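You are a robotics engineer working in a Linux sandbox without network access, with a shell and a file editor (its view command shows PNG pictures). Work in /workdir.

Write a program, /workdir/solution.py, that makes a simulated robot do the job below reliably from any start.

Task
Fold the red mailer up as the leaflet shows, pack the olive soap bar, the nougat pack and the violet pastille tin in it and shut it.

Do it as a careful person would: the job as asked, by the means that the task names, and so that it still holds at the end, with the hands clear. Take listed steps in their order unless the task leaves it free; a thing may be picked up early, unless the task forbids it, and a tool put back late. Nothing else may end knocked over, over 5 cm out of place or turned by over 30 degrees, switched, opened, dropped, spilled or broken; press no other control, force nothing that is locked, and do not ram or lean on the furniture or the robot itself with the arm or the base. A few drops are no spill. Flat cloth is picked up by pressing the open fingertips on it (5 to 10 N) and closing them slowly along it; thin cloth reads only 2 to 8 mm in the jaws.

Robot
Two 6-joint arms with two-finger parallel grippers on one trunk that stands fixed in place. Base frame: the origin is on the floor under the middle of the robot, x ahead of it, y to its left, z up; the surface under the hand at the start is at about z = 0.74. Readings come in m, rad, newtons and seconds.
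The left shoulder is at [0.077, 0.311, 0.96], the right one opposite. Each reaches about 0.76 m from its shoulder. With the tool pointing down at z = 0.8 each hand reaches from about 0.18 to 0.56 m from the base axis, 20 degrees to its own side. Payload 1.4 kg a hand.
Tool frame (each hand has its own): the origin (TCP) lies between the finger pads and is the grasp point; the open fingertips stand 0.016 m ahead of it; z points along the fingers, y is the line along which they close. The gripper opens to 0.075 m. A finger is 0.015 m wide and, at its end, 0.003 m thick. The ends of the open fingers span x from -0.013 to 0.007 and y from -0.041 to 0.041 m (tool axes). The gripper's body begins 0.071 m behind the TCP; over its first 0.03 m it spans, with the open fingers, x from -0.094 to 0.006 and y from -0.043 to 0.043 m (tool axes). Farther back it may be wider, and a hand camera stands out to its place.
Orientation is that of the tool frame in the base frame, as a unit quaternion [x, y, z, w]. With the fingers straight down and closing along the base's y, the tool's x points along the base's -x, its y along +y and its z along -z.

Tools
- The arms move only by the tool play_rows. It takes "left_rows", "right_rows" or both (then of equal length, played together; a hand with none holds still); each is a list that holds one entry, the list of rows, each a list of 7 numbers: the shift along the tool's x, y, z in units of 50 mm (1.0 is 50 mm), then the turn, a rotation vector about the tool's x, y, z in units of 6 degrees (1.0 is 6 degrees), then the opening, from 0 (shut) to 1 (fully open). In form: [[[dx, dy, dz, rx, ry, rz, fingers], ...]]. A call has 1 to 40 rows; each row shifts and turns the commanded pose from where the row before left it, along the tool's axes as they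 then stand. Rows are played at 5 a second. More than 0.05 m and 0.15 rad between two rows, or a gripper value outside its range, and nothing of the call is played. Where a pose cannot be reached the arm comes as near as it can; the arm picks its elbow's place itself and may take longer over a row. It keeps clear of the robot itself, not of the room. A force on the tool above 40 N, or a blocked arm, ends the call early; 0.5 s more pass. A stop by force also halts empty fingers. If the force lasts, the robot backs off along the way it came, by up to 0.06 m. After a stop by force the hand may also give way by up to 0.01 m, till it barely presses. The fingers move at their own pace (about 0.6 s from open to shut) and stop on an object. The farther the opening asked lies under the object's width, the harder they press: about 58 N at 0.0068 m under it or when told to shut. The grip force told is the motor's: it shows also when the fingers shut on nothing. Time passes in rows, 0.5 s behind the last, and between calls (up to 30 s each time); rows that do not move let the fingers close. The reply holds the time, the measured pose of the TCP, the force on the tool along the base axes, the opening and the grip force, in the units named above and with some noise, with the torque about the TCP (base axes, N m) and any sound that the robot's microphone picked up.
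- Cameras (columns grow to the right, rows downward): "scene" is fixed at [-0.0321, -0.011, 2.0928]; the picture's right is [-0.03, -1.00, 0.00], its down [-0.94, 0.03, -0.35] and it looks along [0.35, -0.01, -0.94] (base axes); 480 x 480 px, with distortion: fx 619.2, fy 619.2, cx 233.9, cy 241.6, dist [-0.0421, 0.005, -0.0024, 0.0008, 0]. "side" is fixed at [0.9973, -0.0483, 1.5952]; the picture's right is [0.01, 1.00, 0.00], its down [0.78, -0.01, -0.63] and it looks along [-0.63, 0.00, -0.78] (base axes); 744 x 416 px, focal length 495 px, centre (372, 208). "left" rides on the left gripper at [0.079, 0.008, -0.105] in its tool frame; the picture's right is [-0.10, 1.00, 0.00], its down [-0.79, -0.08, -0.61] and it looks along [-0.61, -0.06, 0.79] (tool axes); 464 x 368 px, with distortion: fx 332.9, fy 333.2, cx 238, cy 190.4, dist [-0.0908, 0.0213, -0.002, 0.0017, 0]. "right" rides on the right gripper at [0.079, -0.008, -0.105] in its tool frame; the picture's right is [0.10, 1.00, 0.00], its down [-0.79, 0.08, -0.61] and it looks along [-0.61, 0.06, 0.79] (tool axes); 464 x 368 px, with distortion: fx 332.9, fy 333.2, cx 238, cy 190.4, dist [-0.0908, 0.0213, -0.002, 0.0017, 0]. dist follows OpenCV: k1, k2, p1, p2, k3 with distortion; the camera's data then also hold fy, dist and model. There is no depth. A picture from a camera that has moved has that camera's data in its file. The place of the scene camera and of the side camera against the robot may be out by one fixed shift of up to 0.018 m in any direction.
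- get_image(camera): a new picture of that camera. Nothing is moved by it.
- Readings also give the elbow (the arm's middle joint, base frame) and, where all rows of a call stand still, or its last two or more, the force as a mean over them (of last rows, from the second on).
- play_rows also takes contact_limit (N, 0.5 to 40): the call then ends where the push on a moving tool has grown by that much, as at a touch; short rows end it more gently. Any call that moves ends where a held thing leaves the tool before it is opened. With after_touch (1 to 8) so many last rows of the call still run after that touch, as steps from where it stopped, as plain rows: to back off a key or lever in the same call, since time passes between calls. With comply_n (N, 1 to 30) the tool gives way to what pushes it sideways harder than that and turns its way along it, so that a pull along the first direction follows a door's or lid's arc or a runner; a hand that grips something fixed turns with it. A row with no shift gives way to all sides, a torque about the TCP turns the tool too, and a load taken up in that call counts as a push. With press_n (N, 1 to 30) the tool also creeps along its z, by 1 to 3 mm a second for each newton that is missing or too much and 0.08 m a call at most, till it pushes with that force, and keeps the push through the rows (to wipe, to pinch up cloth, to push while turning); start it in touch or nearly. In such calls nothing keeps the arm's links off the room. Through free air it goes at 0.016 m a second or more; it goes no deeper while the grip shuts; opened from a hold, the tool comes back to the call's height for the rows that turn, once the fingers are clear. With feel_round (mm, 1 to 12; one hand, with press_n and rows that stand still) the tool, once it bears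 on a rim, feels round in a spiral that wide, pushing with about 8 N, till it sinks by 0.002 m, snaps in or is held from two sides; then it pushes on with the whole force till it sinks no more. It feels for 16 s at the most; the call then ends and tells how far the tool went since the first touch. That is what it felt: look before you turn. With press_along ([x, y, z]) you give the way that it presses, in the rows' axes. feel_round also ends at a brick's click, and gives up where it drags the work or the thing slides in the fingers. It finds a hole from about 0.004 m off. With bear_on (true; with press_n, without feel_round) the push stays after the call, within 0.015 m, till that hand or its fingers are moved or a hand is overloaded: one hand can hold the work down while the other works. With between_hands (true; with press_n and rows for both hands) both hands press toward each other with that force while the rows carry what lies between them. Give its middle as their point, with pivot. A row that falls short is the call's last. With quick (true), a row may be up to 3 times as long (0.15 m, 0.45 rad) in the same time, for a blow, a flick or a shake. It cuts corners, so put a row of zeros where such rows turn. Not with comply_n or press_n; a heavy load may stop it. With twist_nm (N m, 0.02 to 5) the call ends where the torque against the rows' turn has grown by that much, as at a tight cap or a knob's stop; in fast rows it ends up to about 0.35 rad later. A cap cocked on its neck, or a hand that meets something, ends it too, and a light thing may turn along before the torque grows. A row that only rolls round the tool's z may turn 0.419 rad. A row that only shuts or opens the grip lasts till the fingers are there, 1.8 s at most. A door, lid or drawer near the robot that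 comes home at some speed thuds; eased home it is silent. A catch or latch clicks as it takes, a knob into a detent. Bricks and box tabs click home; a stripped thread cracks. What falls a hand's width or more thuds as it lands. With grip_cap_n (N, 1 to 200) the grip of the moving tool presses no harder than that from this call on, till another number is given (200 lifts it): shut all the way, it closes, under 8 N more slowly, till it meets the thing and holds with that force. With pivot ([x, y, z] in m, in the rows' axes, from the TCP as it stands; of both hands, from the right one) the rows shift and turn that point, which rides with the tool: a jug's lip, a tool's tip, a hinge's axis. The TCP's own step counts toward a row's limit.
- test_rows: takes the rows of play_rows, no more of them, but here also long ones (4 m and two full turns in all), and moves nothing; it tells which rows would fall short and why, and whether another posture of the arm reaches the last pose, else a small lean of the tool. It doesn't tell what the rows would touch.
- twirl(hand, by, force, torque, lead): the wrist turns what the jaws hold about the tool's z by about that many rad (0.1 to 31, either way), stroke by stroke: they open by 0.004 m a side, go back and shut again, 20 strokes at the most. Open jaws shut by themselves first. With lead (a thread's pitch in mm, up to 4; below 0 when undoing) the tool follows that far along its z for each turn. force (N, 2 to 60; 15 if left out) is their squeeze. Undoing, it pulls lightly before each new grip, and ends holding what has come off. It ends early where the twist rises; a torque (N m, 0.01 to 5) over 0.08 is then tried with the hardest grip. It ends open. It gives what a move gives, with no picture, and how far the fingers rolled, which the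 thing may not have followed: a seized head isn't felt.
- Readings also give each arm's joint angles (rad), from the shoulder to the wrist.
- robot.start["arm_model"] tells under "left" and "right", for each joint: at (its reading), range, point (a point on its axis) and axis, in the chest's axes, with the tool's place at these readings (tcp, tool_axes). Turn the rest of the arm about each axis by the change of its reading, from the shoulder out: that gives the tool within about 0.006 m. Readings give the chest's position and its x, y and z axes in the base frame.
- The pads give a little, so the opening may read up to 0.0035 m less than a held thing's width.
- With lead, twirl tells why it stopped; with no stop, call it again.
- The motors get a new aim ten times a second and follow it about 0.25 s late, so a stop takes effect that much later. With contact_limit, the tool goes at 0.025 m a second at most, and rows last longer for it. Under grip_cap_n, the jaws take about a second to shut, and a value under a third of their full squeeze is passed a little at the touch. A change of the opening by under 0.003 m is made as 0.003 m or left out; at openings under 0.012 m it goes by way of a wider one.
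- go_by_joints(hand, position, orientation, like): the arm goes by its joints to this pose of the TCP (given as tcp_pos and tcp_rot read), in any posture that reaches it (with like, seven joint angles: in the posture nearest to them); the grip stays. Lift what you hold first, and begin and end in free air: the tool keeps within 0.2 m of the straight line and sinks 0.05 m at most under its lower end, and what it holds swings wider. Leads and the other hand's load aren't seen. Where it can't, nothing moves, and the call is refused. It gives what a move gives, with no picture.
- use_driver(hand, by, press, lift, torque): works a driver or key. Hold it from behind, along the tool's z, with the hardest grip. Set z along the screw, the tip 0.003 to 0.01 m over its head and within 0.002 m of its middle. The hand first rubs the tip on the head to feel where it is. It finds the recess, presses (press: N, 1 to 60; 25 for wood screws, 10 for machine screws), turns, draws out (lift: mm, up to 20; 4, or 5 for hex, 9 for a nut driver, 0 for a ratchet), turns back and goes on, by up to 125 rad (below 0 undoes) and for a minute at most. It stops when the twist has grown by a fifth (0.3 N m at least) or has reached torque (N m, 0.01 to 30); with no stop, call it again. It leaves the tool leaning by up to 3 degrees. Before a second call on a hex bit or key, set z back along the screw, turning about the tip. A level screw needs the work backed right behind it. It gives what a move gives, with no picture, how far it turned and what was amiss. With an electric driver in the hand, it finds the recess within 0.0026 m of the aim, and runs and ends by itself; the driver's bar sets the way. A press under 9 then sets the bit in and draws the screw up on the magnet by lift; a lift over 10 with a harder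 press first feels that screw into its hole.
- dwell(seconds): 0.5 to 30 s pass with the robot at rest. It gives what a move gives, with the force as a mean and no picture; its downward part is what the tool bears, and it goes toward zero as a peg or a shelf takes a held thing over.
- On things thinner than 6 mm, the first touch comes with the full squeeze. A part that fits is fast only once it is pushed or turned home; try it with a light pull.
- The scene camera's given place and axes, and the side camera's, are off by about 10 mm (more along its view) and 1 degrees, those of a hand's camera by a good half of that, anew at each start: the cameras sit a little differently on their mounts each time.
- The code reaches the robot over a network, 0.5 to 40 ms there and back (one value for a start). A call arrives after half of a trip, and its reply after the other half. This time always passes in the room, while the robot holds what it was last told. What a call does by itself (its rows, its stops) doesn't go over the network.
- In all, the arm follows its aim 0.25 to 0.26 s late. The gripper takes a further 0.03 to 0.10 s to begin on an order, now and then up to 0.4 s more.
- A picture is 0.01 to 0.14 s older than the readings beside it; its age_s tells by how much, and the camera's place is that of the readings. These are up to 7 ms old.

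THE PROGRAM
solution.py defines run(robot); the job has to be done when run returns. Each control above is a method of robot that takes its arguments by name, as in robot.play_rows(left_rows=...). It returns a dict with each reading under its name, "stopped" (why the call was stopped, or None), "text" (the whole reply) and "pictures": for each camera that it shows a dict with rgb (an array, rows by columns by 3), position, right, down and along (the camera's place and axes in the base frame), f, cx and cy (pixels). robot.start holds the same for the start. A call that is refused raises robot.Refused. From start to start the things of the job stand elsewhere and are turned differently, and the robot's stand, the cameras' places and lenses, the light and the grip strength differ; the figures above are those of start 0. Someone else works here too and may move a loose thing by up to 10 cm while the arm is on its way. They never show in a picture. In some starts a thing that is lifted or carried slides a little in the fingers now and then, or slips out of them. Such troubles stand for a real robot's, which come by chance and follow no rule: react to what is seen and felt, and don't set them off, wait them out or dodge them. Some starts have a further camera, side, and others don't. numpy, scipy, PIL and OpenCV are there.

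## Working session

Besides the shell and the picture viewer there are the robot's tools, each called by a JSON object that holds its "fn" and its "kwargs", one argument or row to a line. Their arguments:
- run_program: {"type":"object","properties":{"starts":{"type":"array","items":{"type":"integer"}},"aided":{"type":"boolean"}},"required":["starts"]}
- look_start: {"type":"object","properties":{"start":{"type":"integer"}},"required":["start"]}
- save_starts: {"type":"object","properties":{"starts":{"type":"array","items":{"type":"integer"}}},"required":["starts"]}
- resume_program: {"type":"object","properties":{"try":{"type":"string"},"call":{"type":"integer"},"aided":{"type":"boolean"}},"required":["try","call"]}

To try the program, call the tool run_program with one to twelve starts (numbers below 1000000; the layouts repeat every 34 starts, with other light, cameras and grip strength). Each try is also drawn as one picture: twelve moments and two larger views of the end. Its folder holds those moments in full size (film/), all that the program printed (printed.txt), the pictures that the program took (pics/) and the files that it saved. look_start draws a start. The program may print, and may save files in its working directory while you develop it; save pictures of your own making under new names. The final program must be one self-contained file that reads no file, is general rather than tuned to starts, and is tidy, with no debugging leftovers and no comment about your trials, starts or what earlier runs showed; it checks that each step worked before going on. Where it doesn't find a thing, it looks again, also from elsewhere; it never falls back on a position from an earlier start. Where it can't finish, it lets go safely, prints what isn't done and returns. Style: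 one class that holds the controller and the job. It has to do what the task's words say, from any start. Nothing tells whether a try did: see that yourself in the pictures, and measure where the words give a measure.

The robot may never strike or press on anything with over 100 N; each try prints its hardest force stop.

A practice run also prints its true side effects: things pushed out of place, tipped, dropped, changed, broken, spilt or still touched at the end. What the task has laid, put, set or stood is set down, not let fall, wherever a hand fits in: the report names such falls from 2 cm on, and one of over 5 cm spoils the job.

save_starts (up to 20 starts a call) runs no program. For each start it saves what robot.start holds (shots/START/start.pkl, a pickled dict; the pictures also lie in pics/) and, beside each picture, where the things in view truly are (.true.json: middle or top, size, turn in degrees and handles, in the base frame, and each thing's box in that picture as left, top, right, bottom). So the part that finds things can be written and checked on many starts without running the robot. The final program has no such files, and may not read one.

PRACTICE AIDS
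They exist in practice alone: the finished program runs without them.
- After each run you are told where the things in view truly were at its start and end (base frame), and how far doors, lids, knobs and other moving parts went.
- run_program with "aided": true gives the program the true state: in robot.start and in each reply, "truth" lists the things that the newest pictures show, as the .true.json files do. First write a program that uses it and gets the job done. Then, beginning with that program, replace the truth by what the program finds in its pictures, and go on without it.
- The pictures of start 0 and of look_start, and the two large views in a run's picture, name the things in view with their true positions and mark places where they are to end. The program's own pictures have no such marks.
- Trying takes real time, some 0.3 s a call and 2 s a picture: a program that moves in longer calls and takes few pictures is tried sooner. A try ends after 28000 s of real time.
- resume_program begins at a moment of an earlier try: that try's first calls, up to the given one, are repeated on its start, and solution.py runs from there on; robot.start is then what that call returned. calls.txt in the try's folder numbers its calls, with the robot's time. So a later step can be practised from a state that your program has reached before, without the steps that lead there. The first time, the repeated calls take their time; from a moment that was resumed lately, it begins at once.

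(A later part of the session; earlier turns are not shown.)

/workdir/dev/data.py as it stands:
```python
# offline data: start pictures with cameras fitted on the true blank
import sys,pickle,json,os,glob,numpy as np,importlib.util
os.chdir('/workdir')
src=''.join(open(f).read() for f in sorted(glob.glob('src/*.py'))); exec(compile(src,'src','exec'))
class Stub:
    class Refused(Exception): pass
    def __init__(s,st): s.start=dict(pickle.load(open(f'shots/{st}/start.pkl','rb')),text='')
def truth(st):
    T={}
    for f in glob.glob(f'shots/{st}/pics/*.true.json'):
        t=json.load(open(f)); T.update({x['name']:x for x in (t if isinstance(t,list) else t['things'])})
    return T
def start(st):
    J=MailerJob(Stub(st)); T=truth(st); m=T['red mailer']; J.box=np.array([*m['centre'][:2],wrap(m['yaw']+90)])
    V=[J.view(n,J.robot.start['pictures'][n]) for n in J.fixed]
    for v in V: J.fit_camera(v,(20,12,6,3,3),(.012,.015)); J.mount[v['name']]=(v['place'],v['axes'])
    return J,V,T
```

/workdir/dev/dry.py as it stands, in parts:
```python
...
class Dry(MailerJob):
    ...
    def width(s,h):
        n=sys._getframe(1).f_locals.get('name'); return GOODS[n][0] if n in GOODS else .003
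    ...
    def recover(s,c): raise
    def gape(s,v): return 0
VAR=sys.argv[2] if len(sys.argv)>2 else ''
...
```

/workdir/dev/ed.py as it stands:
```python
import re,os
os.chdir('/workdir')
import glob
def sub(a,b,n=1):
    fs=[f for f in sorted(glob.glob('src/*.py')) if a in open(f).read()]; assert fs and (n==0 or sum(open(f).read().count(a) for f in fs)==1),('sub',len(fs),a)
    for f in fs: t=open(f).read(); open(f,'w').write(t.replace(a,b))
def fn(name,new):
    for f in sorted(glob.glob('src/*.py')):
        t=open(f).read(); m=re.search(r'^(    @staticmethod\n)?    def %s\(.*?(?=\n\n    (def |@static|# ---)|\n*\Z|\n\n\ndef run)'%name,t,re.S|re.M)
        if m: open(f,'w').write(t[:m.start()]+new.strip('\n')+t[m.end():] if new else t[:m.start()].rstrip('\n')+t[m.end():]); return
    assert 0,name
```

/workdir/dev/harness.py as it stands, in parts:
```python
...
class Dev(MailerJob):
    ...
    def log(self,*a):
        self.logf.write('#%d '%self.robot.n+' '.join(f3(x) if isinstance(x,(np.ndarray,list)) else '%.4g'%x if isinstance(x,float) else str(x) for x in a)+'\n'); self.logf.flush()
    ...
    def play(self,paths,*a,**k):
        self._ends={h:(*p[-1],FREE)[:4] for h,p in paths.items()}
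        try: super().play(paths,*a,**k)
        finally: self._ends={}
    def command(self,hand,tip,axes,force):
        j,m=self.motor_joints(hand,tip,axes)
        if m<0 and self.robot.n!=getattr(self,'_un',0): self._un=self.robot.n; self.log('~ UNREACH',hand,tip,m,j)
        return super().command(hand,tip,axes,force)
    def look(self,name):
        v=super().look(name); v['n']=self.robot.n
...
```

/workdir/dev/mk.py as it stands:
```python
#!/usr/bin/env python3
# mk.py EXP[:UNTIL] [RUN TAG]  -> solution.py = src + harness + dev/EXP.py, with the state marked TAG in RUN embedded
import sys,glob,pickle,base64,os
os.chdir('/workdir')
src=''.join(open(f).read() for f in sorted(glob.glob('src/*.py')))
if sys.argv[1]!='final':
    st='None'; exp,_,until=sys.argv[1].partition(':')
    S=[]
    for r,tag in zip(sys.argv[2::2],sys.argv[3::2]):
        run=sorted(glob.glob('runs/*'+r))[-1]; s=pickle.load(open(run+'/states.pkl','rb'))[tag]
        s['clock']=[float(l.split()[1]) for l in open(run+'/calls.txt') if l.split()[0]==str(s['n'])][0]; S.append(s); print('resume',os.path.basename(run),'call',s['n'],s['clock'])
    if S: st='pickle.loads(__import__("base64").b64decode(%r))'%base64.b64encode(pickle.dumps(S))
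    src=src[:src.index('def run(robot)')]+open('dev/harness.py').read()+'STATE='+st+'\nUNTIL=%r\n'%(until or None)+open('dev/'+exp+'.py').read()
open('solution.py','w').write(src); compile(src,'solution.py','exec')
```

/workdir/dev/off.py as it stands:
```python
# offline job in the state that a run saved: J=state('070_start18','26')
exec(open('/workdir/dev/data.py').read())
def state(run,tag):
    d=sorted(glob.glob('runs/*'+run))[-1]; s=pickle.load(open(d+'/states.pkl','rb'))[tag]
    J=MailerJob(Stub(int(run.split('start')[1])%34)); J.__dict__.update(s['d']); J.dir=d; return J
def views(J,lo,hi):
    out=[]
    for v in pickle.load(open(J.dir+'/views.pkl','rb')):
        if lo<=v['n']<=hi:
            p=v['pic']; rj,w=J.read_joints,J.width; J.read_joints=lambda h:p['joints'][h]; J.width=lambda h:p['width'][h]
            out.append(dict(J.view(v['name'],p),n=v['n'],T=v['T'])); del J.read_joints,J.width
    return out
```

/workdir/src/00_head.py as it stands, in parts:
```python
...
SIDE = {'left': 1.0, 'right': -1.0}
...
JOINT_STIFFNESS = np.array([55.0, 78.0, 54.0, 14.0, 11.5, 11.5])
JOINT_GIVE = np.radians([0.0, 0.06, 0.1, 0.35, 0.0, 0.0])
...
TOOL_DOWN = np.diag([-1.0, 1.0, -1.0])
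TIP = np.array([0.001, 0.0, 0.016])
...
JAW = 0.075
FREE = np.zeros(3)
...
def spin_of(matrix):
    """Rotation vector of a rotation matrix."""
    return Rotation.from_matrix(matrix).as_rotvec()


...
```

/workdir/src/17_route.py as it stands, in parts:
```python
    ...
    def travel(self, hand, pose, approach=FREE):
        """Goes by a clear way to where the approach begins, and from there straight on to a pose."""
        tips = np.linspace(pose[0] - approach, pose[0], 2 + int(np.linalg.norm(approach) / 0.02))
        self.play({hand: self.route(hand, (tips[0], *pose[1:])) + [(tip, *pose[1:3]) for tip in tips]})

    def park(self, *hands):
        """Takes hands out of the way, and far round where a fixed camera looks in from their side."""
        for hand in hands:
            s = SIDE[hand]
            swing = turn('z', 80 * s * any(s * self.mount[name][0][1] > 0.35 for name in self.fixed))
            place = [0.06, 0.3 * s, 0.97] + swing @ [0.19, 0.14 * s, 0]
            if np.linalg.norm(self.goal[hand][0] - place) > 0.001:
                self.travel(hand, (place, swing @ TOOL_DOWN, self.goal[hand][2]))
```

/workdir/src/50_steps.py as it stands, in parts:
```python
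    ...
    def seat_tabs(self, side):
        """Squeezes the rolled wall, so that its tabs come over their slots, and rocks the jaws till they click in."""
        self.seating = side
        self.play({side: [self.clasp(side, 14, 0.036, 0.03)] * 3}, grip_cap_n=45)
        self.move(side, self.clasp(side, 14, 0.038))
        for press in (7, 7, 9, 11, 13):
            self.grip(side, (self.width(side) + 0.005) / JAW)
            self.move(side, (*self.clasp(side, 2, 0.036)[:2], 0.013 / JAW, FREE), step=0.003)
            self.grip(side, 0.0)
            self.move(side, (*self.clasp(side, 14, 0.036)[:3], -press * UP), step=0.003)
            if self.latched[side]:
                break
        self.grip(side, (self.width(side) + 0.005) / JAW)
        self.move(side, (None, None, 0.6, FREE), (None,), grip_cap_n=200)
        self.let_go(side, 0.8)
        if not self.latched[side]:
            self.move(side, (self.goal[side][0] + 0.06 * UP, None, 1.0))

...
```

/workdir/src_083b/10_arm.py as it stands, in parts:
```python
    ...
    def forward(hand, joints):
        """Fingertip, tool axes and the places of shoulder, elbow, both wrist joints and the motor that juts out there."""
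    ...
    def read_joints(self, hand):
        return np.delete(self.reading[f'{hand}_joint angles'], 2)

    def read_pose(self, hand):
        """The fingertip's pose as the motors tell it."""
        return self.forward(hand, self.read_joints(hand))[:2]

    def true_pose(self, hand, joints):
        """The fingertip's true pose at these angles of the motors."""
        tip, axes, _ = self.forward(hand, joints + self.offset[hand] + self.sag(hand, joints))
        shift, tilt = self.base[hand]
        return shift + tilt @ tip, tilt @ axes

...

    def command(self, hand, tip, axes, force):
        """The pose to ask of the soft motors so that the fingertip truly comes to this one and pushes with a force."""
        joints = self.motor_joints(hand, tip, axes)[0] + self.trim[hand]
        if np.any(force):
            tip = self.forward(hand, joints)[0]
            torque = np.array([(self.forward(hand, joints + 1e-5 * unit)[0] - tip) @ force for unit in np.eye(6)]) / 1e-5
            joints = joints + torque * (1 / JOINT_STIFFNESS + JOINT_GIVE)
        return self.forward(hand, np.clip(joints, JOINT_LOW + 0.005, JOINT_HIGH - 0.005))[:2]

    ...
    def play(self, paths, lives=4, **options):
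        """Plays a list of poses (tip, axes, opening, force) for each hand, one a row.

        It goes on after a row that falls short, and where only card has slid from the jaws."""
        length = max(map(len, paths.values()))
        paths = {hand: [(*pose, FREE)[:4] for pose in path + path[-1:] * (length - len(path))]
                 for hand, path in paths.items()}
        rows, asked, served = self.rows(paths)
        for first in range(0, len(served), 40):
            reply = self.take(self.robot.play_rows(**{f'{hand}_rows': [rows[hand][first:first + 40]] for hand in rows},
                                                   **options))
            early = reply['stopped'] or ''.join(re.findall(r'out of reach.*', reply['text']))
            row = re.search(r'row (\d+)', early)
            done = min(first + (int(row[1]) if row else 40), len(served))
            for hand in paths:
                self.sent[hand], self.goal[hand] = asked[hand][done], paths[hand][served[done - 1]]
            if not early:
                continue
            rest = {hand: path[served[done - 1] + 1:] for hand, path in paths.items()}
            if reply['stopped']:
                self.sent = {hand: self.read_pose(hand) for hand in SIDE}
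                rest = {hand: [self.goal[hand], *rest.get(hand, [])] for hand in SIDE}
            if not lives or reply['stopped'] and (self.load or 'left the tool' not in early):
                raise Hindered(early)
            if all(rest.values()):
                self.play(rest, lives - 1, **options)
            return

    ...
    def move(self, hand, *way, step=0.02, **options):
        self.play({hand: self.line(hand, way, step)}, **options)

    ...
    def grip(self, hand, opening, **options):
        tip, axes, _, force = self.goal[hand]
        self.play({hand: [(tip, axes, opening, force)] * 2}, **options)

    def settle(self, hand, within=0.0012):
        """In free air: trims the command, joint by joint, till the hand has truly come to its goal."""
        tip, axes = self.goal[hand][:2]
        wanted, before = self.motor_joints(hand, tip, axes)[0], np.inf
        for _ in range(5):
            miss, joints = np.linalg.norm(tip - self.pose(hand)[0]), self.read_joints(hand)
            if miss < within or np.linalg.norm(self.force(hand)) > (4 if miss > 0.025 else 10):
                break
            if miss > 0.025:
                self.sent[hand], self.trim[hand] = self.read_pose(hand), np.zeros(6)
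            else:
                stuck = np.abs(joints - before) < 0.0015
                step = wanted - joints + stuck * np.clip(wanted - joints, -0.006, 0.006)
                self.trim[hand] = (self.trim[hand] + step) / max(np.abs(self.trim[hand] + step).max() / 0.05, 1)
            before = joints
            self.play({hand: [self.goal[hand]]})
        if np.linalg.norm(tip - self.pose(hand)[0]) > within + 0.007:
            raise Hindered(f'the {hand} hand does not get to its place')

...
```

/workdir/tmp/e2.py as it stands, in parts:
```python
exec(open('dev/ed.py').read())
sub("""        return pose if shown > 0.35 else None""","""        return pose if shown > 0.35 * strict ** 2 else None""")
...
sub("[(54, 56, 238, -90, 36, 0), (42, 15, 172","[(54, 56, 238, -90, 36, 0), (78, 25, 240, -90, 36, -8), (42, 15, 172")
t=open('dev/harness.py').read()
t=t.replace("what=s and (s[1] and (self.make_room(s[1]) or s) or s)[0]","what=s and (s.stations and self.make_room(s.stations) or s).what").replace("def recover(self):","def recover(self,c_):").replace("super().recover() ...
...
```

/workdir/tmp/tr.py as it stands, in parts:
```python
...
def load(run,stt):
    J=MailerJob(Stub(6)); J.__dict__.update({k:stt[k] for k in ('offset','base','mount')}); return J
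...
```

```bash
cd /workdir && dev/lg 083 15 'locking right' | cut -c1-420 | head -12; dev/tr 083_start15 255 306 l | cut -c1-120
```

```text
== 083_start15
#171 11 locking right wall | = B(412 -4 -0) back=75/90 | = B(415 30 -10) d(-5 -10 -2) front=82 back=75/90 | = B(416 32 -10) e(1 2 0) back=75/90 RO=49 | see nudged M [-1 -1 2] -0 t0 front=89 back=87 | ~ STOP [('right', "row 1: the arm can't take that pose from this posture; short by .0 m and .087 rad")] | ~ SOUND click, click | = B(416 35 -9) RBE=90 RO=90 RT=82/90 RI=99/90 | = B(417 36 -9) RO=?/90 RT=?/90 RI=?/90
#228 12 locking left wall | = B(417 36 -9) RT=92 RI=88 | = B(416 -22 6) d(-4 18 2) | = B(416 -22 6) LO=49 | ~ STOP stopped in row 2 (left hand): the held thing left the tool; the commanded pose is now the measured one [] | ~ SOUND click, click | ~ STOP [('left', "row 1: the arm can't take that pose from this posture; short by .0 m and .175 rad")] | = B(417 -26 7) LO=90 LT=85/90 LI=95/90
#277 !! While locking the left wall: the left hand does not get to its place | = B(417 -27 7) 
#285 13 packing soap bar | = B(417 -27 7) | = B(384 -21 0) d(14 -1 4) | o soap l e(2 -4 -1) | ~ STOP stopped in row 2 (left hand): the force on the tool passed its limit at 62 N (the readings are from after the []
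#304 !! While packing the soap bar: stopped in row 2 (left hand): the force on the tool passed its limit at 62 N (the readings are from after the stop); the commanded pose is now | = B(384 -21 0) 
#312 14 packing soap bar | = B(384 -22 0) | = B(376 -21 -4) d(6 -1 -0) | = B(376 -21 -4) | o soap unseen ssl | = B(376 -21 -4) | = B(376 -21 -4) | o soap ssl e(-0 2 0) in [2 48 11] -1 t0
#350 15 packing nougat pack | = B(376 -21 -4) | = B(376 -20 -4) | o noug ssr e(1 0 -1) in [29 -29 11] -89 t0
#379 16 packing pastille tin | = B(376 -21 -4) | = B(375 -21 -4) | o past ssl e(0 -1 -0) in [-10 -30 12] 13 t0
#405 17 folding left wing | = B(375 -20 -4) | = B(409 -35 4) d(-11 5 -0) | = B(409 -35 5) LW=92/96
#441 18 folding right wing | = B(408 -36 6) | = B(410 -37 -3) | = B(407 -40 -4) RW=93
#477 19 folding tuck flap | = B(406 -40 -4) | = B(443 -21 3) d(-7 -1 -1) | = B(443 -20 3) | = B(446 -23 3) lid=?/1 flap=?/66
#255 l at [4 89 24] err [-6 5 -1] F [-1 -1 1] cmdF [-0 2 -1] w 42.6
#256 l at [10 90 27] err [0 1 2] F [-1 6 4] cmdF [0 0 0] w 16.0
#257 l at [11 90 28] err [1 -5 4] F [-2 3 3] cmdF [0 0 0] w 14.4
#258 l at [12 90 28] err [2 -5 4] F [-0 2 2] cmdF [0 0 0] w 20.5
#259 l at [10 90 27] err [0 -1 -1] F [0 -1 0] cmdF [0 0 0] w 12.5
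#260 l at [10 89 27] err [-0 -2 -2] F [0 -1 -1] cmdF [0 0 0] w 12.5
#261 l at [9 89 27] err [-1 -2 -1] F [-0 1 1] cmdF [0 0 0] w 8.7
#262 l at [6 88 26] err [-4 -7 0] F [-4 10 10] cmdF [0 0 -7] w 12.2
#263 l at [9 88 31] err [-1 -7 5] F [0 1 1] cmdF [0 0 -7] w 17.1
#264 l at [9 88 31] err [-1 -7 5] F [-1 0 1] cmdF [0 0 -7] w 17.1
#265 l at [9 97 23] err [-1 2 -3] F [-0 -0 -1] cmdF [0 0 0] w 45.2
#266 l at [4 108 91] err [-6 13 -5] F [-0 0 -2] cmdF [0 0 0] w 60.0
#267 l at [4 108 91] err [-6 13 -5] F [-0 -1 -1] cmdF [0 0 0] w 60.0
#268 l at [4 108 91] err [-6 13 -5] F [0 -0 -0] cmdF [0 0 0] w 60.0
#272 l at [-3 97 74] err [-3 10 -2] F [1 -3 -1] cmdF [0 0 0] w 0.0
#273 l at [-3 96 78] err [-3 8 2] F [-1 2 0] cmdF [0 0 0] w 0.0
#274 l at [-3 97 76] err [-3 9 -0] F [-1 1 1] cmdF [0 0 0] w 0.0
#275 l at [-4 97 76] err [-4 9 -0] F [-1 -0 0] cmdF [0 0 0] w 0.0
#276 l at [-4 97 76] err [-4 9 -0] F [-1 1 0] cmdF [0 0 0] w 0.0
#277 l at [-4 97 76] err [-4 9 -0] F [-0 0 -0] cmdF [0 0 0] w 0.0
#280 l at [-8 107 72] err [-5 10 -4] F [1 -1 -0] cmdF [0 0 0] w 19.0
#281 l at [-45 126 167] err [-12 25 -8] F [0 -0 -2] cmdF [0 0 0] w 19.0
#282 l at [-135 498 159] err [-27 15 -71] F [-0 -1 -1] cmdF [0 0 0] w 19.0
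#283 l at [-135 498 159] err [-27 15 -71] F [-1 -1 -1] cmdF [0 0 0] w 19.0
#286 l at [-55 54 84] err [-1 9 5] F [-1 1 3] cmdF [0 0 0] w 30.0
#287 l at [-55 53 83] err [-1 8 3] F [1 1 0] cmdF [0 0 0] w 30.0
#288 l at [-55 53 83] err [-1 8 4] F [1 1 -0] cmdF [0 0 0] w 30.0
#289 l at [-55 52 83] err [-1 7 4] F [1 1 -2] cmdF [0 0 0] w 30.0
#290 l at [-54 53 83] err [-0 8 4] F [-1 1 0] cmdF [0 0 0] w 30.0
#291 l at [-54 53 83] err [-0 8 4] F [-0 1 1] cmdF [0 0 0] w 30.0
#294 l at [-50 45 44] err [4 0 4] F [-0 2 1] cmdF [0 0 0] w 2.7
#295 l at [-41 39 43] err [13 -6 4] F [3 -3 2] cmdF [0 0 -1] w 2.7
#296 l at [-63 56 105] err [-9 11 -5] F [0 -1 -2] cmdF [0 0 0] w 29.6
#297 l at [-182 460 161] err [-30 9 -69] F [2 2 -1] cmdF [0 0 0] w 29.6
#302 l at [-125 291 15] err [-7 -4 -38] F [1 -0 1] cmdF [0 0 0] w 74.9
#304 l at [-117 269 7] err [-9 6 -27] F [1 1 0] cmdF [0 0 0] w 71.8
```

```bash
cd /workdir && grep -h "out of reach" runs/0[78]*/texts.txt | cut -c1-420 | sed 's/row [0-9]*/row N/' | sort | uniq -c | sort -rn | head -20; dev/tx 083_start15 262 263 | cut -c1-700;  dev/tr 083_start15 199 212 r | cut -c1-120; grep UNREACH runs/083_start15/log.txt | head
```

```text
      2 right hand out of reach, approached as far as the arm can: row N (row 1: the arm can't take that pose from this posture; short by 0.0 m and 0.07 rad)
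      2 left hand out of reach, approached as far as the arm can: row N (row 1: the arm can't take that pose from this posture; short by 0.0 m and 0.175 rad)
      1 right hand out of reach, approached as far as the arm can: row N (row 5: the arm would meet the other arm; short by 0.012 m and 0.0 rad)
      1 right hand out of reach, approached as far as the arm can: row N (row 1: the arm can't take that pose from this posture; short by 0.0 m and 0.087 rad)
      1 right hand out of reach, approached as far as the arm can: row N (row 1: the arm can't take that pose from this posture; short by 0.0 m and 0.052 rad)
      1 left hand out of reach, approached as far as the arm can: row N (row 1: the arm can't take that pose from this posture; short by 0.0 m and 0.087 rad)
      1 left hand out of reach, approached as far as the arm can: row N (row 1: the arm can't take that pose from this posture; short by 0.0 m and 0.07 rad)
      1 left hand out of reach, approached as far as the arm can: row N (row 1: the arm can't take that pose from this posture; short by 0.0 m and 0.052 rad)
      1 left hand out of reach, approached as far as the arm can: row N (row 1: joint 4 at its end (1 is at the shoulder); short by 0.037 m and 0.122 rad)
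      1 left hand out of reach, approached as far as the arm can: row N (row 1: joint 4 at its end (1 is at the shoulder); short by 0.034 m and 0.122 rad)
      1 left hand out of reach, approached as far as the arm can: row N (row 15: joint 4 at its end (1 is at the shoulder); short by 0.019 m and 0.07 rad)
      1 left hand out of reach, approached as far as the arm can: row N (row 13: joint 4 at its end (1 is at the shoulder); short by 0.024 m and 0.07 rad)
      1 left hand out of reach, approached as far as the arm can: row N (row 13: joint 4 at its end (1 is at the shoulder); short by 0.022 m and 0.105 rad)
#262
clock: 624.7
left_tcp_pos: [0.3975, 0.0414, 0.7916]
left_tcp_rot: [-0.07, 0.953, 0.029, 0.294]
left_ft_force: [-4.8, 9.1, 9.8]
left_torque: [-1.73, -0.58, -0.5]
left_grip_width: 0.0122
left_grip_force: 43.0
left_joint angles: [0.764, 0.581, 0.0, 1.908, 0.267, 2.042, 0.819]
left_elbow: [0.179, 0.1859, 1.181]
right_tcp_pos: [0.3679, -0.0898, 0.7933]
right_tcp_rot: [0.694, -0.625, -0.271, -0.232]
right_ft_force: [0.5, -1.1, 17.3]
right_torque: [0.11, 0.01, -0.04]
right_grip_width: 0.0027
right_grip_force: 57.5
right_joint angles: [0.394, 0.496, 0.0, 2.073, 0.34, 0.873, -1.196]
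right_elbow: [0.1951, -0.2439, 1.1921]
left joints allow a turn about the tool's z of: [1.396, -1.222]
chest position: [-0.0003, 0.0002, 0.9602]
chest axes: [[1.0, 0.0, 0.0004], [0.0, 1.0, -0.0002], [-0.0004, 0.0002, 1.0]]
heard: click, click
#263
clock: 627.0
left_tcp_pos: [0.4006, 0.0417, 0.7975]
left_tcp_rot: [-0.077, 0.952, 0.019, 0.295]
left_ft_force: [0.4, 0.7, 0.7]
left_mean force: [0.36, 0.53, 0.61]
left_torque: [-0.09, 0.04, -0.04]
left_grip_width: 0.0171
left_grip_force: 0.3
left_joint angles: [0.754, 0.564, 0.0, 1.911, 0.265, 2.03, 0.822]
left_elbow: [0.1771, 0.19, 1.183]
left hand out of reach, approached as far as the arm can: row 1 (row 1: the arm can't take that pose from this posture; short by 0.0 m and 0.175 rad)
right_tcp_pos: [0.3677, -0.0892, 0.7924]
right_tcp_rot: [0.699, -0.624, -0.263, -0.229]
right_ft_force: [-0.1, -0.4, 15.9]
right_mean force: [-0.37, -0.39, 16.22]
right_torque: [0.14, 0.0, -0.11]
right_grip_width: 0.0027
right_grip_force: 57.0
right_joint angles: [0.405, 0.494, 0.0, 2.073, 0.34, 0.892, -1.196]
right_elbow: [0.194, -0.243, 1.1921]
left joints allow a turn about the tool's z of: [2.967, -1.222]
chest position: [-0.0001, 0.0, 0.9602]
chest axes: [[1.0, 0.0, 0.0002], [0.0, 1.0, -0.0001], [-0.0002, 0.0001, 1.0]]
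#199 r at [7 -92 22] err [-3 -3 -3] F [-5 -8 4] cmdF [0 0 0] w 17.1
#200 r at [6 -89 27] err [-4 6 3] F [-3 -5 6] cmdF [0 0 0] w 13.3
#201 r at [7 -85 37] err [-3 10 12] F [-2 -3 -0] cmdF [0 0 0] w 18.2
#202 r at [7 -85 37] err [-3 10 12] F [-1 -3 -0] cmdF [0 0 0] w 18.2
#203 r at [7 -87 24] err [-3 3 -4] F [2 4 -2] cmdF [0 0 0] w 12.2
#204 r at [3 -89 21] err [-7 1 -7] F [4 7 0] cmdF [0 0 0] w 8.7
#205 r at [3 -87 21] err [-7 8 -5] F [-5 -13 9] cmdF [0 0 -7] w 10.3
#206 r at [-4 -90 8] err [-14 5 -18] F [0 -1 2] cmdF [0 0 -7] w 15.2
#207 r at [4 -88 22] err [-6 2 -6] F [1 1 -2] cmdF [0 0 0] w 12.2
#208 r at [4 -88 22] err [-6 3 -6] F [0 3 1] cmdF [0 0 0] w 9.1
#209 r at [3 -87 22] err [-7 8 -4] F [-5 -14 10] cmdF [0 0 -7] w 10.3
#210 r at [-4 -89 9] err [-14 5 -17] F [-0 -1 2] cmdF [0 0 -7] w 15.2
#211 r at [4 -97 19] err [-6 -3 -7] F [-0 0 -2] cmdF [0 0 0] w 44.8
#212 r at [8 -100 89] err [-2 -5 -7] F [-1 -0 -2] cmdF [0 0 0] w 59.7
```

```bash
cd /workdir && dev/lg 083 14 'left ears' | cut -c1-520 | sed 's/stopped in row//g; s/the held thing left the tool; the commanded pose is now the measured one//g' | head -12; dev/tr 083_start14 316 344 r | cut -c1-120
```

```text
== 083_start14
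#238 18 folding left ears | = B(408 -68 -31) back=87 LBE=-11/-1 | = B(411 -99 -1) front=89 back=82/90 LBE=-11/-1 RBE=-11/0 | = B(411 -99 -1) front=85/90 back=78/90 LFE=88 LBE=81
#265 19 folding right ears | = B(412 -99 -1) back=78/90 RBE=-11/-0 | = B(410 -52 -1) d(-0 -12 -1) back=76/90 RBE=-11/-0 | = B(409 -51 -1) back=75/90 RFE=92 RBE=86
#293 20 locking right wall | = B(409 -50 -1) back=75/90 | = B(442 -41 -16) d(-8 -1 -0) back=75/90 | = B(463 -48 -10) d(21 -7 6) e(18 -8 6) back=75/90 RO=49 | ~ UNREACH right [.5188 -.2057 .8817] -.01474 [-.1225 1.264 .5468 1.551 .5134 -.3139] | ~ UNREACH right [.5378 -.1728 .8659] -.1165 [-.0553 1.293 .5465 1.398 .5016 -.1741] | ~ UNREACH right [.5398 -.1731 .8653] -.1631 [-.0557 1.294 .5465 1.397 .5017 -.1751] | ~ UNREACH right [.5398 -.1731 .8653] -.1631 [-.0557 1.294 .5465 1.397 .5017 -.1751] | see nudged M [-19
#343 !! While locking the right wall:  1 (right hand): the force on the tool passed its limit at 40 N (the readings are from after the stop); the commanded pose is | = B(460 -29 -14) d(-2 19 -4)
#359 24 locking right wall | = B(461 -29 -13) front=86 lid=-1/12 LW=0/75 RT=73/90 RI=106/90 | = B(461 -32 -14) d(11 8 2) lid=-1/12 LW=0/75 RI=106/90 | see nudged M [-0 2 2] -1 t0 lid=1 back=91 front=89 | ~ STOP  2 (right hand):  [] | ~ SOUND click, click | ~ STOP  2 (right hand):  [] | = B(457 -34 -15) lid=-1/12 RO=90 RT=81/90 RI=98/90 RW=0/100 |
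#404 25 locking left wall | = B(457 -33 -15) lid=-1/13 RT=91 RI=88 RW=0/99 | = B(419 -107 8) lid=-1/13 RW=0/99 | = B(419 -107 8) LO=49 LW=0/75 | ~ STOP [('left', "row 1: the arm can't take that pose from this posture; short by .0 m and .052 rad")] | ~ SOUND click, click | = B(418 -106 8) lid=-1/14 LBE=90 LO=90 LT=82/90 LI=98/90 LW=0/75 | = B(419 -106 8) LO=?/90 LT=?/90 LI=?/90 RW=0/95
#450 26 packing soap bar | = B(419 -108 8) lid=-1/16 LT=89 LI=90 LW=0/77 | = B(373 -75 -4) RW=0/92 | = B(374 -75 -4) RW=0/88 | = B(377 -74 -4) RW=0/87 | o soap ssr e(-2 1 -0) in [13 52 11] 0 t0
#486 27 packing nougat pack | o noug r e(-1 -4 -0) | = B(377 -73 -4) RW=0/87 | = B(377 -73 -4) RW=0/87 | o noug ssr e(-3 -0 1) in [31 -30 11] -90 t0
#514 28 packing pastille tin
#519 !! While packing the pastille tin: the left hand does not get to its place | = B(377 -73 -4) RW=0/84
#527 29 packing pastille tin | = B(377 -73 -4) RW=0/84 | o past unseen ssl | = B(376 -73 -4) LW=0/100 | = B(376 -73 -4) RW=0/84 | o past ssl e(-2 -2 0) in [-11 -31 12] -30 t0
#317 r at [-4 -180 60] err [-4 0 -3] F [-1 -1 2] cmdF [0 0 0] w 0.0
#318 r at [-3 -86 24] err [-3 -6 -4] F [-1 0 2] cmdF [-0 -2 -1] w 44.6
#319 r at [1 -88 21] err [-9 -5 -5] F [-7 -2 4] cmdF [-0 -2 -1] w 44.6
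#320 r at [11 -88 25] err [1 1 0] F [2 2 1] cmdF [0 0 0] w 16.3
#321 r at [14 -86 25] err [4 9 1] F [-5 -4 5] cmdF [0 0 0] w 13.1
#322 r at [10 -90 25] err [0 5 1] F [-1 0 2] cmdF [0 0 0] w 18.2
#323 r at [13 -87 27] err [3 3 -1] F [-0 -0 -1] cmdF [0 0 0] w 11.4
#324 r at [11 -88 26] err [1 3 -3] F [0 1 -1] cmdF [0 0 0] w 11.4
#325 r at [10 -87 26] err [0 4 -3] F [-1 0 1] cmdF [0 0 0] w 9.0
#326 r at [11 -84 25] err [1 10 -2] F [-5 -11 10] cmdF [0 0 -7] w 10.1
#327 r at [5 -88 16] err [-5 7 -11] F [0 1 5] cmdF [0 0 -7] w 16.2
#328 r at [4 -85 22] err [-6 5 -6] F [1 -0 -1] cmdF [0 0 0] w 13.8
#329 r at [5 -85 22] err [-5 5 -6] F [-2 -3 1] cmdF [0 0 0] w 13.6
#330 r at [5 -87 23] err [-5 4 -6] F [-1 1 -2] cmdF [0 0 0] w 14.2
#331 r at [6 -87 23] err [-4 4 -6] F [-1 2 0] cmdF [0 0 0] w 9.1
#332 r at [7 -83 21] err [-3 12 -5] F [-7 -11 11] cmdF [0 0 -7] w 9.9
#333 r at [1 -88 16] err [-9 7 -10] F [1 0 6] cmdF [0 0 -7] w 16.2
#334 r at [3 -87 18] err [-7 4 -10] F [-0 1 -1] cmdF [0 0 0] w 11.4
#335 r at [2 -87 18] err [-8 3 -10] F [-2 0 -3] cmdF [0 0 0] w 11.5
#336 r at [4 -87 19] err [-6 4 -9] F [0 2 0] cmdF [0 0 0] w 9.1
#337 r at [5 -83 17] err [-5 11 -10] F [-3 -9 10] cmdF [0 0 -9] w 9.9
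#338 r at [-1 -88 9] err [-11 7 -17] F [1 -1 5] cmdF [0 0 -9] w 16.5
#339 r at [4 -87 22] err [-6 4 -7] F [0 -0 -0] cmdF [0 0 0] w 12.5
#340 r at [4 -87 23] err [-6 4 -6] F [2 4 -1] cmdF [0 0 0] w 12.6
#341 r at [6 -87 22] err [-4 4 -6] F [-1 2 -1] cmdF [0 0 0] w 9.3
#342 r at [5 -84 19] err [-5 11 -7] F [-4 -8 15] cmdF [0 0 -11] w 10.4
#343 r at [-0 -86 9] err [-10 8 -17] F [-1 -2 1] cmdF [0 0 -11] w 20.2
```

```bash
cd /workdir && dev/tr 083_start14 514 520 l | cut -c1-120; dev/tr 083_start33 93 100 r | cut -c1-120; dev/lg 083 41 'back wall' | head -4 | cut -c1-300; dev/tr 083_start41 157 165 r | cut -c1-120; dev/lg 083 50 'packing soap' | head -5 | cut -c1-300;  dev/tr 083_start50 368 378 r | cut -c1-120; dev/lg 083 14 'left wing' | head -3 | cut -c1-300
```

```text
#517 l at [143 297 47] err [-9 8 -12] F [-2 0 0] cmdF [0 0 0] w 74.9
#519 l at [168 289 24] err [-9 8 -12] F [-10 0 0] cmdF [0 0 0] w 74.9
#98 r at [125 -122 20] err [-1 -3 8] F [0 -1 1] cmdF [0 0 0] w 0.0
#99 r at [124 -115 4] err [-2 4 -8] F [5 -12 -3] cmdF [0 0 0] w 0.0
== 083_start41
#103 8 raising back wall | = B(412 48 -76) front=86 back=41 LFE=-9/-0 RFE=-9/-0 | = B(410 37 -31) d(0 7 -1) | = B(411 37 -31) | = B(409 37 -31) back=?/90
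#132 9 folding left ears | = B(409 37 -31) back=86/90 LBE=-8/0 | = B(421 3 -0) d(11 3 -0) e(7 -1 1) front=90 back=82/90 RBE=-8/-1 | = B(419 3 -3) e(5 -0 -2) back=71/90 LFE=85/-6 LBE=90
#160 10 folding left ears | = B(424 2 -5) d(5 -1 -2) e(10 -1 -4) back=71/90 LFE=85/-6
#161 r at [-53 21 81] err [1 1 1] F [-1 -2 0] cmdF [0 0 0] w 30.4
#164 r at [-47 31 67] err [7 11 27] F [-1 -2 11] cmdF [0 0 0] w 0.0
== 083_start50
#323 18 packing soap bar | = B(401 -40 3) e(5 -2 1) LT=92 LI=87 RW=1/14 | = B(420 9 0) d(10 -1 0) e(7 -1 0) | o soap l e(-4 3 -0) | = B(420 9 0) e(7 -1 0) | = B(420 9 -0) e(7 -1 -0) | o soap ssl e(-2 1 -0) in [8 44 11] 0 t0
#364 19 packing nougat pack | ~ STOP stopped in row 6 (right hand): the held thing left the tool; the commanded pose is now the measured one []
#377 !! While packing the nougat pack: stopped in row 6 (right hand): the held thing left the tool; the commanded pose is now the measured one | = B(420 9 -1) e(7 -1 -1)
#383 20 packing nougat pack | = B(420 9 -1) e(7 -1 -1) | o noug unseen ssl | = B(420 9 -1) e(7 -1 -1) | = B(430 8 3) d(9 -1 4) e(8 -0 0) | o noug ssr e(-1 1 -0) in [25 -29 11] 89 t0
#369 r at [148 -264 41] err [1 -4 6] F [-5 -1 1] cmdF [0 0 0] w 58.1
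#370 r at [148 -261 38] err [2 -1 2] F [3 -1 0] cmdF [0 0 0] w 58.1
#371 r at [148 -261 35] err [2 -1 -0] F [3 -0 -1] cmdF [0 0 0] w 58.1
#372 r at [145 -259 32] err [-2 1 -3] F [1 0 -1] cmdF [0 0 0] w 58.1
#373 r at [146 -259 36] err [-0 1 0] F [6 -0 -2] cmdF [0 0 0] w 58.1
#374 r at [147 -261 36] err [0 -1 0] F [3 0 -1] cmdF [0 0 0] w 58.1
#375 r at [149 -260 5] err [-6 -3 -3] F [-8 0 1] cmdF [0 0 -1] w 58.1
#376 r at [152 -259 5] err [-3 -2 -2] F [0 0 0] cmdF [0 0 -1] w 31.3
#377 r at [156 -256 94] err [1 0 2] F [-6 -1 -0] cmdF [0 0 0] w 0.0
== 083_start14
#563 30 folding left wing | = B(376 -73 -4) lid=-1/10 RW=0/84 | = B(403 -96 4) d(-7 4 0) lid=-1/10 RW=0/84 | = B(403 -97 4) LW=15 RW=0/87
#604 31 folding left wing | = B(402 -96 5) RW=0/86 | = B(403 -97 4) d(-7 3 0) RW=0/89 | = B(403 -98 5) LW=85 RW=0/90
```

```bash
cd /workdir && cat > tmp/e3.py <<'E'
exec(open('dev/ed.py').read())
sub('''    def true_pose(self, hand, joints):''','''    def jacobian(self, hand, joints):
        """For each joint, how the fingertip moves and turns with it."""
        tip, axes, _ = self.forward(hand, joints + 1e-5 * np.eye(7, 6, -1))
        return np.c_[tip[1:] - tip[0], spin_of(axes[1:] @ axes[0].T)] / 1e-5

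    def strained_pose(self, hand):
        """The pose that the motors strain toward, reckoned from their effort."""
        joints, force = self.read_joints(hand), self.force(hand)
        torque = self.reading[f'{hand}_torque'] + np.cross(force, self.read_pose(hand)[1] @ TIP)
        return self.forward(hand, joints - self.jacobian(hand, joints) @ np.r_[force, torque] / JOINT_STIFFNESS)[:2]

    def true_pose(self, hand, joints):''')
sub('''        if np.any(force):
            tip = self.forward(hand, joints)[0]
            torque = np.array([(self.forward(hand, joints + 1e-5 * unit)[0] - tip) @ force for unit in np.eye(6)]) / 1e-5
            joints = joints + torque * (1 / JOINT_STIFFNESS + JOINT_GIVE)
''','''        joints = joints + self.jacobian(hand, joints)[:, :3] @ force * (1 / JOINT_STIFFNESS + JOINT_GIVE)
''')
sub('''                rest = {hand: [self.goal[hand], *rest.get(hand, [])] for hand in SIDE}
''','''                rest = {hand: [self.goal[hand], *rest.get(hand, [])] for hand in SIDE}
            else:
                self.sent.update({hand: self.strained_pose(hand) for hand in paths if f'{hand} hand out of' in reply['text']})
''')
sub('''                self.sent[hand], self.trim[hand] = self.read_pose(hand), np.zeros(6)
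''','''                self.sent[hand], self.trim[hand] = self.strained_pose(hand), np.zeros(6)
''')
sub('''        for press in (7, 7, 9, 11, 13):
            self.grip(side, (self.width(side) + 0.005) / JAW)
''','''        for press in (7, 7, 9, 11, 13):
            self.move(side, (None, None, None, FREE), (None, None, (self.width(side) + 0.005) / JAW), (None,))
''')
sub('''        self.grip(side, (self.width(side) + 0.005) / JAW)
        self.move(side, (None, None, 0.6, FREE), (None,), grip_cap_n=200)''','''        self.move(side, (None, None, None, FREE), (None, None, (self.width(side) + 0.005) / JAW), (None,))
        self.move(side, (None, None, 0.6), (None,), grip_cap_n=200)''')
t=open('dev/harness.py').read()
t=t.replace("""        finally: self._ends={}
""","""        finally: self._ends={}
        for h in paths:
            p,R=self.strained_pose(h); d=np.linalg.norm(p-self.sent[h][0]); r=np.linalg.norm(spin_of(R.T@self.sent[h][1]))
            open('sync.txt','a').write('%d %s %.1f %.3f %.1f\\n'%(self.robot.n,h[0],d*1e3,r,np.linalg.norm(self.force(h))))
""")
open('dev/harness.py','w').write(t)
E
python3 tmp/e3.py; export OMP_NUM_THREADS=1; cat > tmp/g6.py <<'E'
exec(open('/workdir/dev/off.py').read())
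import ast
for run in ('083_start15','083_start33'):
    d='runs/'+run; S=pickle.load(open(d+'/states.pkl','rb')); T=open(d+'/texts.txt').read(); R={}
    for m in re.finditer(r'^#(\d+) .*?\n(.*?)(?=^#\d+ |\Z)',T,re.S|re.M):
        r={k:ast.literal_eval(v) for k,v in re.findall(r'^((?:left|right)_[\w ]+): (\[.*\])$',m[2],re.M)}
        if 'right_torque' in r: R[int(m[1])]=r
    o=[]
    for tag,s in S.items():
        J=state(run,tag); 
        if not s['n']: continue
        J.reading=R[max(n for n in R if n<=s['n'])]
        for h in SIDE:
            f=lambda P:'%.0f/%.0f'%(np.linalg.norm(P[0]-J.sent[h][0])*1e3,1e3*np.linalg.norm(spin_of(P[1].T@J.sent[h][1])))
            o.append(f(J.read_pose(h))+'>'+f(J.strained_pose(h)))
    print(*o)
E
python3 tmp/g6.py
```

```text
1/3>3/15 1/7>1/6 1/3>3/15 1/7>1/6 1/3>3/15 1/7>1/6 1/3>3/15 1/7>1/6 1/6>2/14 1/5>8/35 2/4>8/36 2/5>5/27 1/9>12/50 2/7>5/23 2/0>15/55 2/7>3/23 2/6>16/62 1/8>2/13 1/5>1/9 3/4>3/17 1/3>6/21 32/89>34/79 81/165>78/161 4/23>7/26 2/7>7/28 1/2>3/9 1/7>4/9 1/4>10/40 1/5>3/9 3/4>11/51 2/9>11/46 2/1>3/9 3/9>6/20 2/10>1/12 4/5>6/27 2/5>4/13 4/13>3/9 2/2>1/5 3/8>4/10 0/10>3/7
2/9>4/17 3/4>17/65 2/9>4/17 3/4>17/65 2/9>4/17 3/4>17/65 2/9>4/17 3/4>17/65 2/11>7/21 3/3>2/10 1/9>5/25 2/5>5/26 1/6>4/8 2/5>9/34 3/9>4/12 2/3>6/29 3/9>4/12 2/3>6/29 3/9>4/12 2/3>6/29 3/9>4/12 2/3>6/29 1/4>13/56 14/10>17/50 1/7>7/27 13/6>12/18 4/5>5/30 15/7>17/18 4/5>8/19 15/7>16/11 2/9>3/11 15/4>13/7 1/8>6/21 13/11>15/36 1/9>5/20 16/6>16/14 4/4>4/27 3/17>5/30 1/13>10/50 3/17>3/21 1/12>4/24 3/16>11/53 2/7>6/29 3/15>6/24 3/8>10/53 1/13>9/44 3/6>3/6 3/18>4/24 1/10>5/27 3/16>2/17 3/14>5/24 2/16>5/32
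```

```bash
cd /workdir && cat > tmp/e4.py <<'E'
exec(open('dev/ed.py').read())
fn('strained_pose',''); fn('jacobian','')
sub('''        joints = joints + self.jacobian(hand, joints)[:, :3] @ force * (1 / JOINT_STIFFNESS + JOINT_GIVE)
''','''        tips = self.forward(hand, joints + 1e-5 * np.eye(7, 6, -1))[0]
        joints = joints + (tips[1:] - tips[0]) @ force / 1e-5 * (1 / JOINT_STIFFNESS + JOINT_GIVE)
''')
sub('''            else:
                self.sent.update({hand: self.strained_pose(hand) for hand in paths if f'{hand} hand out of' in reply['text']})
''','''            for hand in paths:
                self.take_up_slack(hand)
''')
sub('''            if miss < within or np.linalg.norm(self.force(hand)) > (4 if miss > 0.025 else 10):
                break
            if miss > 0.025:
                self.sent[hand], self.trim[hand] = self.strained_pose(hand), np.zeros(6)
            else:
                stuck = np.abs(joints - before) < 0.0015
                step = wanted - joints + stuck * np.clip(wanted - joints, -0.006, 0.006)
                self.trim[hand] = (self.trim[hand] + step) / max(np.abs(self.trim[hand] + step).max() / 0.05, 1)
''','''            if miss < within or np.linalg.norm(self.force(hand)) > (4 if miss > 0.025 else 12):
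                break
            if miss > 0.025:
                self.sent[hand], self.trim[hand] = self.read_pose(hand), np.zeros(6)
            else:
                stuck = np.abs(joints - before) < 0.0015
                step = wanted - joints + stuck * np.clip(wanted - joints, -0.006, 0.006)
                self.trim[hand] = (self.trim[hand] + step) / max(np.abs(self.trim[hand] + step).max() / 0.05, 1)
''')
sub('''    def command(self, hand, tip, axes, force):''','''    def take_up_slack(self, hand):
        """Where a hand is idle but off the pose that it was last asked for, the robot has given that pose up."""
        (tip, axes), (asked_tip, asked_axes) = self.read_pose(hand), self.sent[hand]
        off = max(np.linalg.norm(tip - asked_tip) / 0.007, np.linalg.norm(spin_of(axes.T @ asked_axes)) / 0.03)
        if off > 1 and np.linalg.norm(self.force(hand)) < 4.5:
            self.sent[hand] = tip, axes

    def command(self, hand, tip, axes, force):''')
sub('''                self.travel(hand, (place, swing @ TOOL_DOWN, self.goal[hand][2]))
''','''                self.travel(hand, (place, swing @ TOOL_DOWN, self.goal[hand][2]))
                self.take_up_slack(hand)
''')
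t=open('dev/harness.py').read()
a=t.index("        for h in paths:\n            p,R=self.strained"); b=t.index("    def command(self")
t=t[:a]+"""    def take_up_slack(self,h):
        s=self.sent[h]; super().take_up_slack(h)
        if s is not self.sent[h]: self.log('~ SLACK',h,np.linalg.norm(s[0]-self.sent[h][0]),np.linalg.norm(spin_of(s[1].T@self.sent[h][1])))
"""+t[b:]
open('dev/harness.py','w').write(t)
E
python3 tmp/e4.py; sed -i 's/    def gape(s,v): return 0/    def gape(s,v): return 0\n    def take_up_slack(s,h): pass/' dev/dry.py; sed -n '/def read_pose/,/def pose/p' src/10_arm.py; export OMP_NUM_THREADS=1; python3 dev/dry.py '083:14' ; python3 dev/mk.py full && python3 dev/smoke.py; cp -r src src_084
```

```text
    def read_pose(self, hand):
        """The fingertip's pose as the motors tell it."""
        return self.forward(hand, self.read_joints(hand))[:2]

    def true_pose(self, hand, joints):
        """The fingertip's true pose at these angles of the motors."""
        tip, axes, _ = self.forward(hand, joints + self.offset[hand] + self.sag(hand, joints))
        shift, tilt = self.base[hand]
        return shift + tilt @ tip, tilt @ axes

    def pose(self, hand):
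083_start14 The mail  [44, 44, 64, 59, 59] 33s
ok, first call play_rows
```

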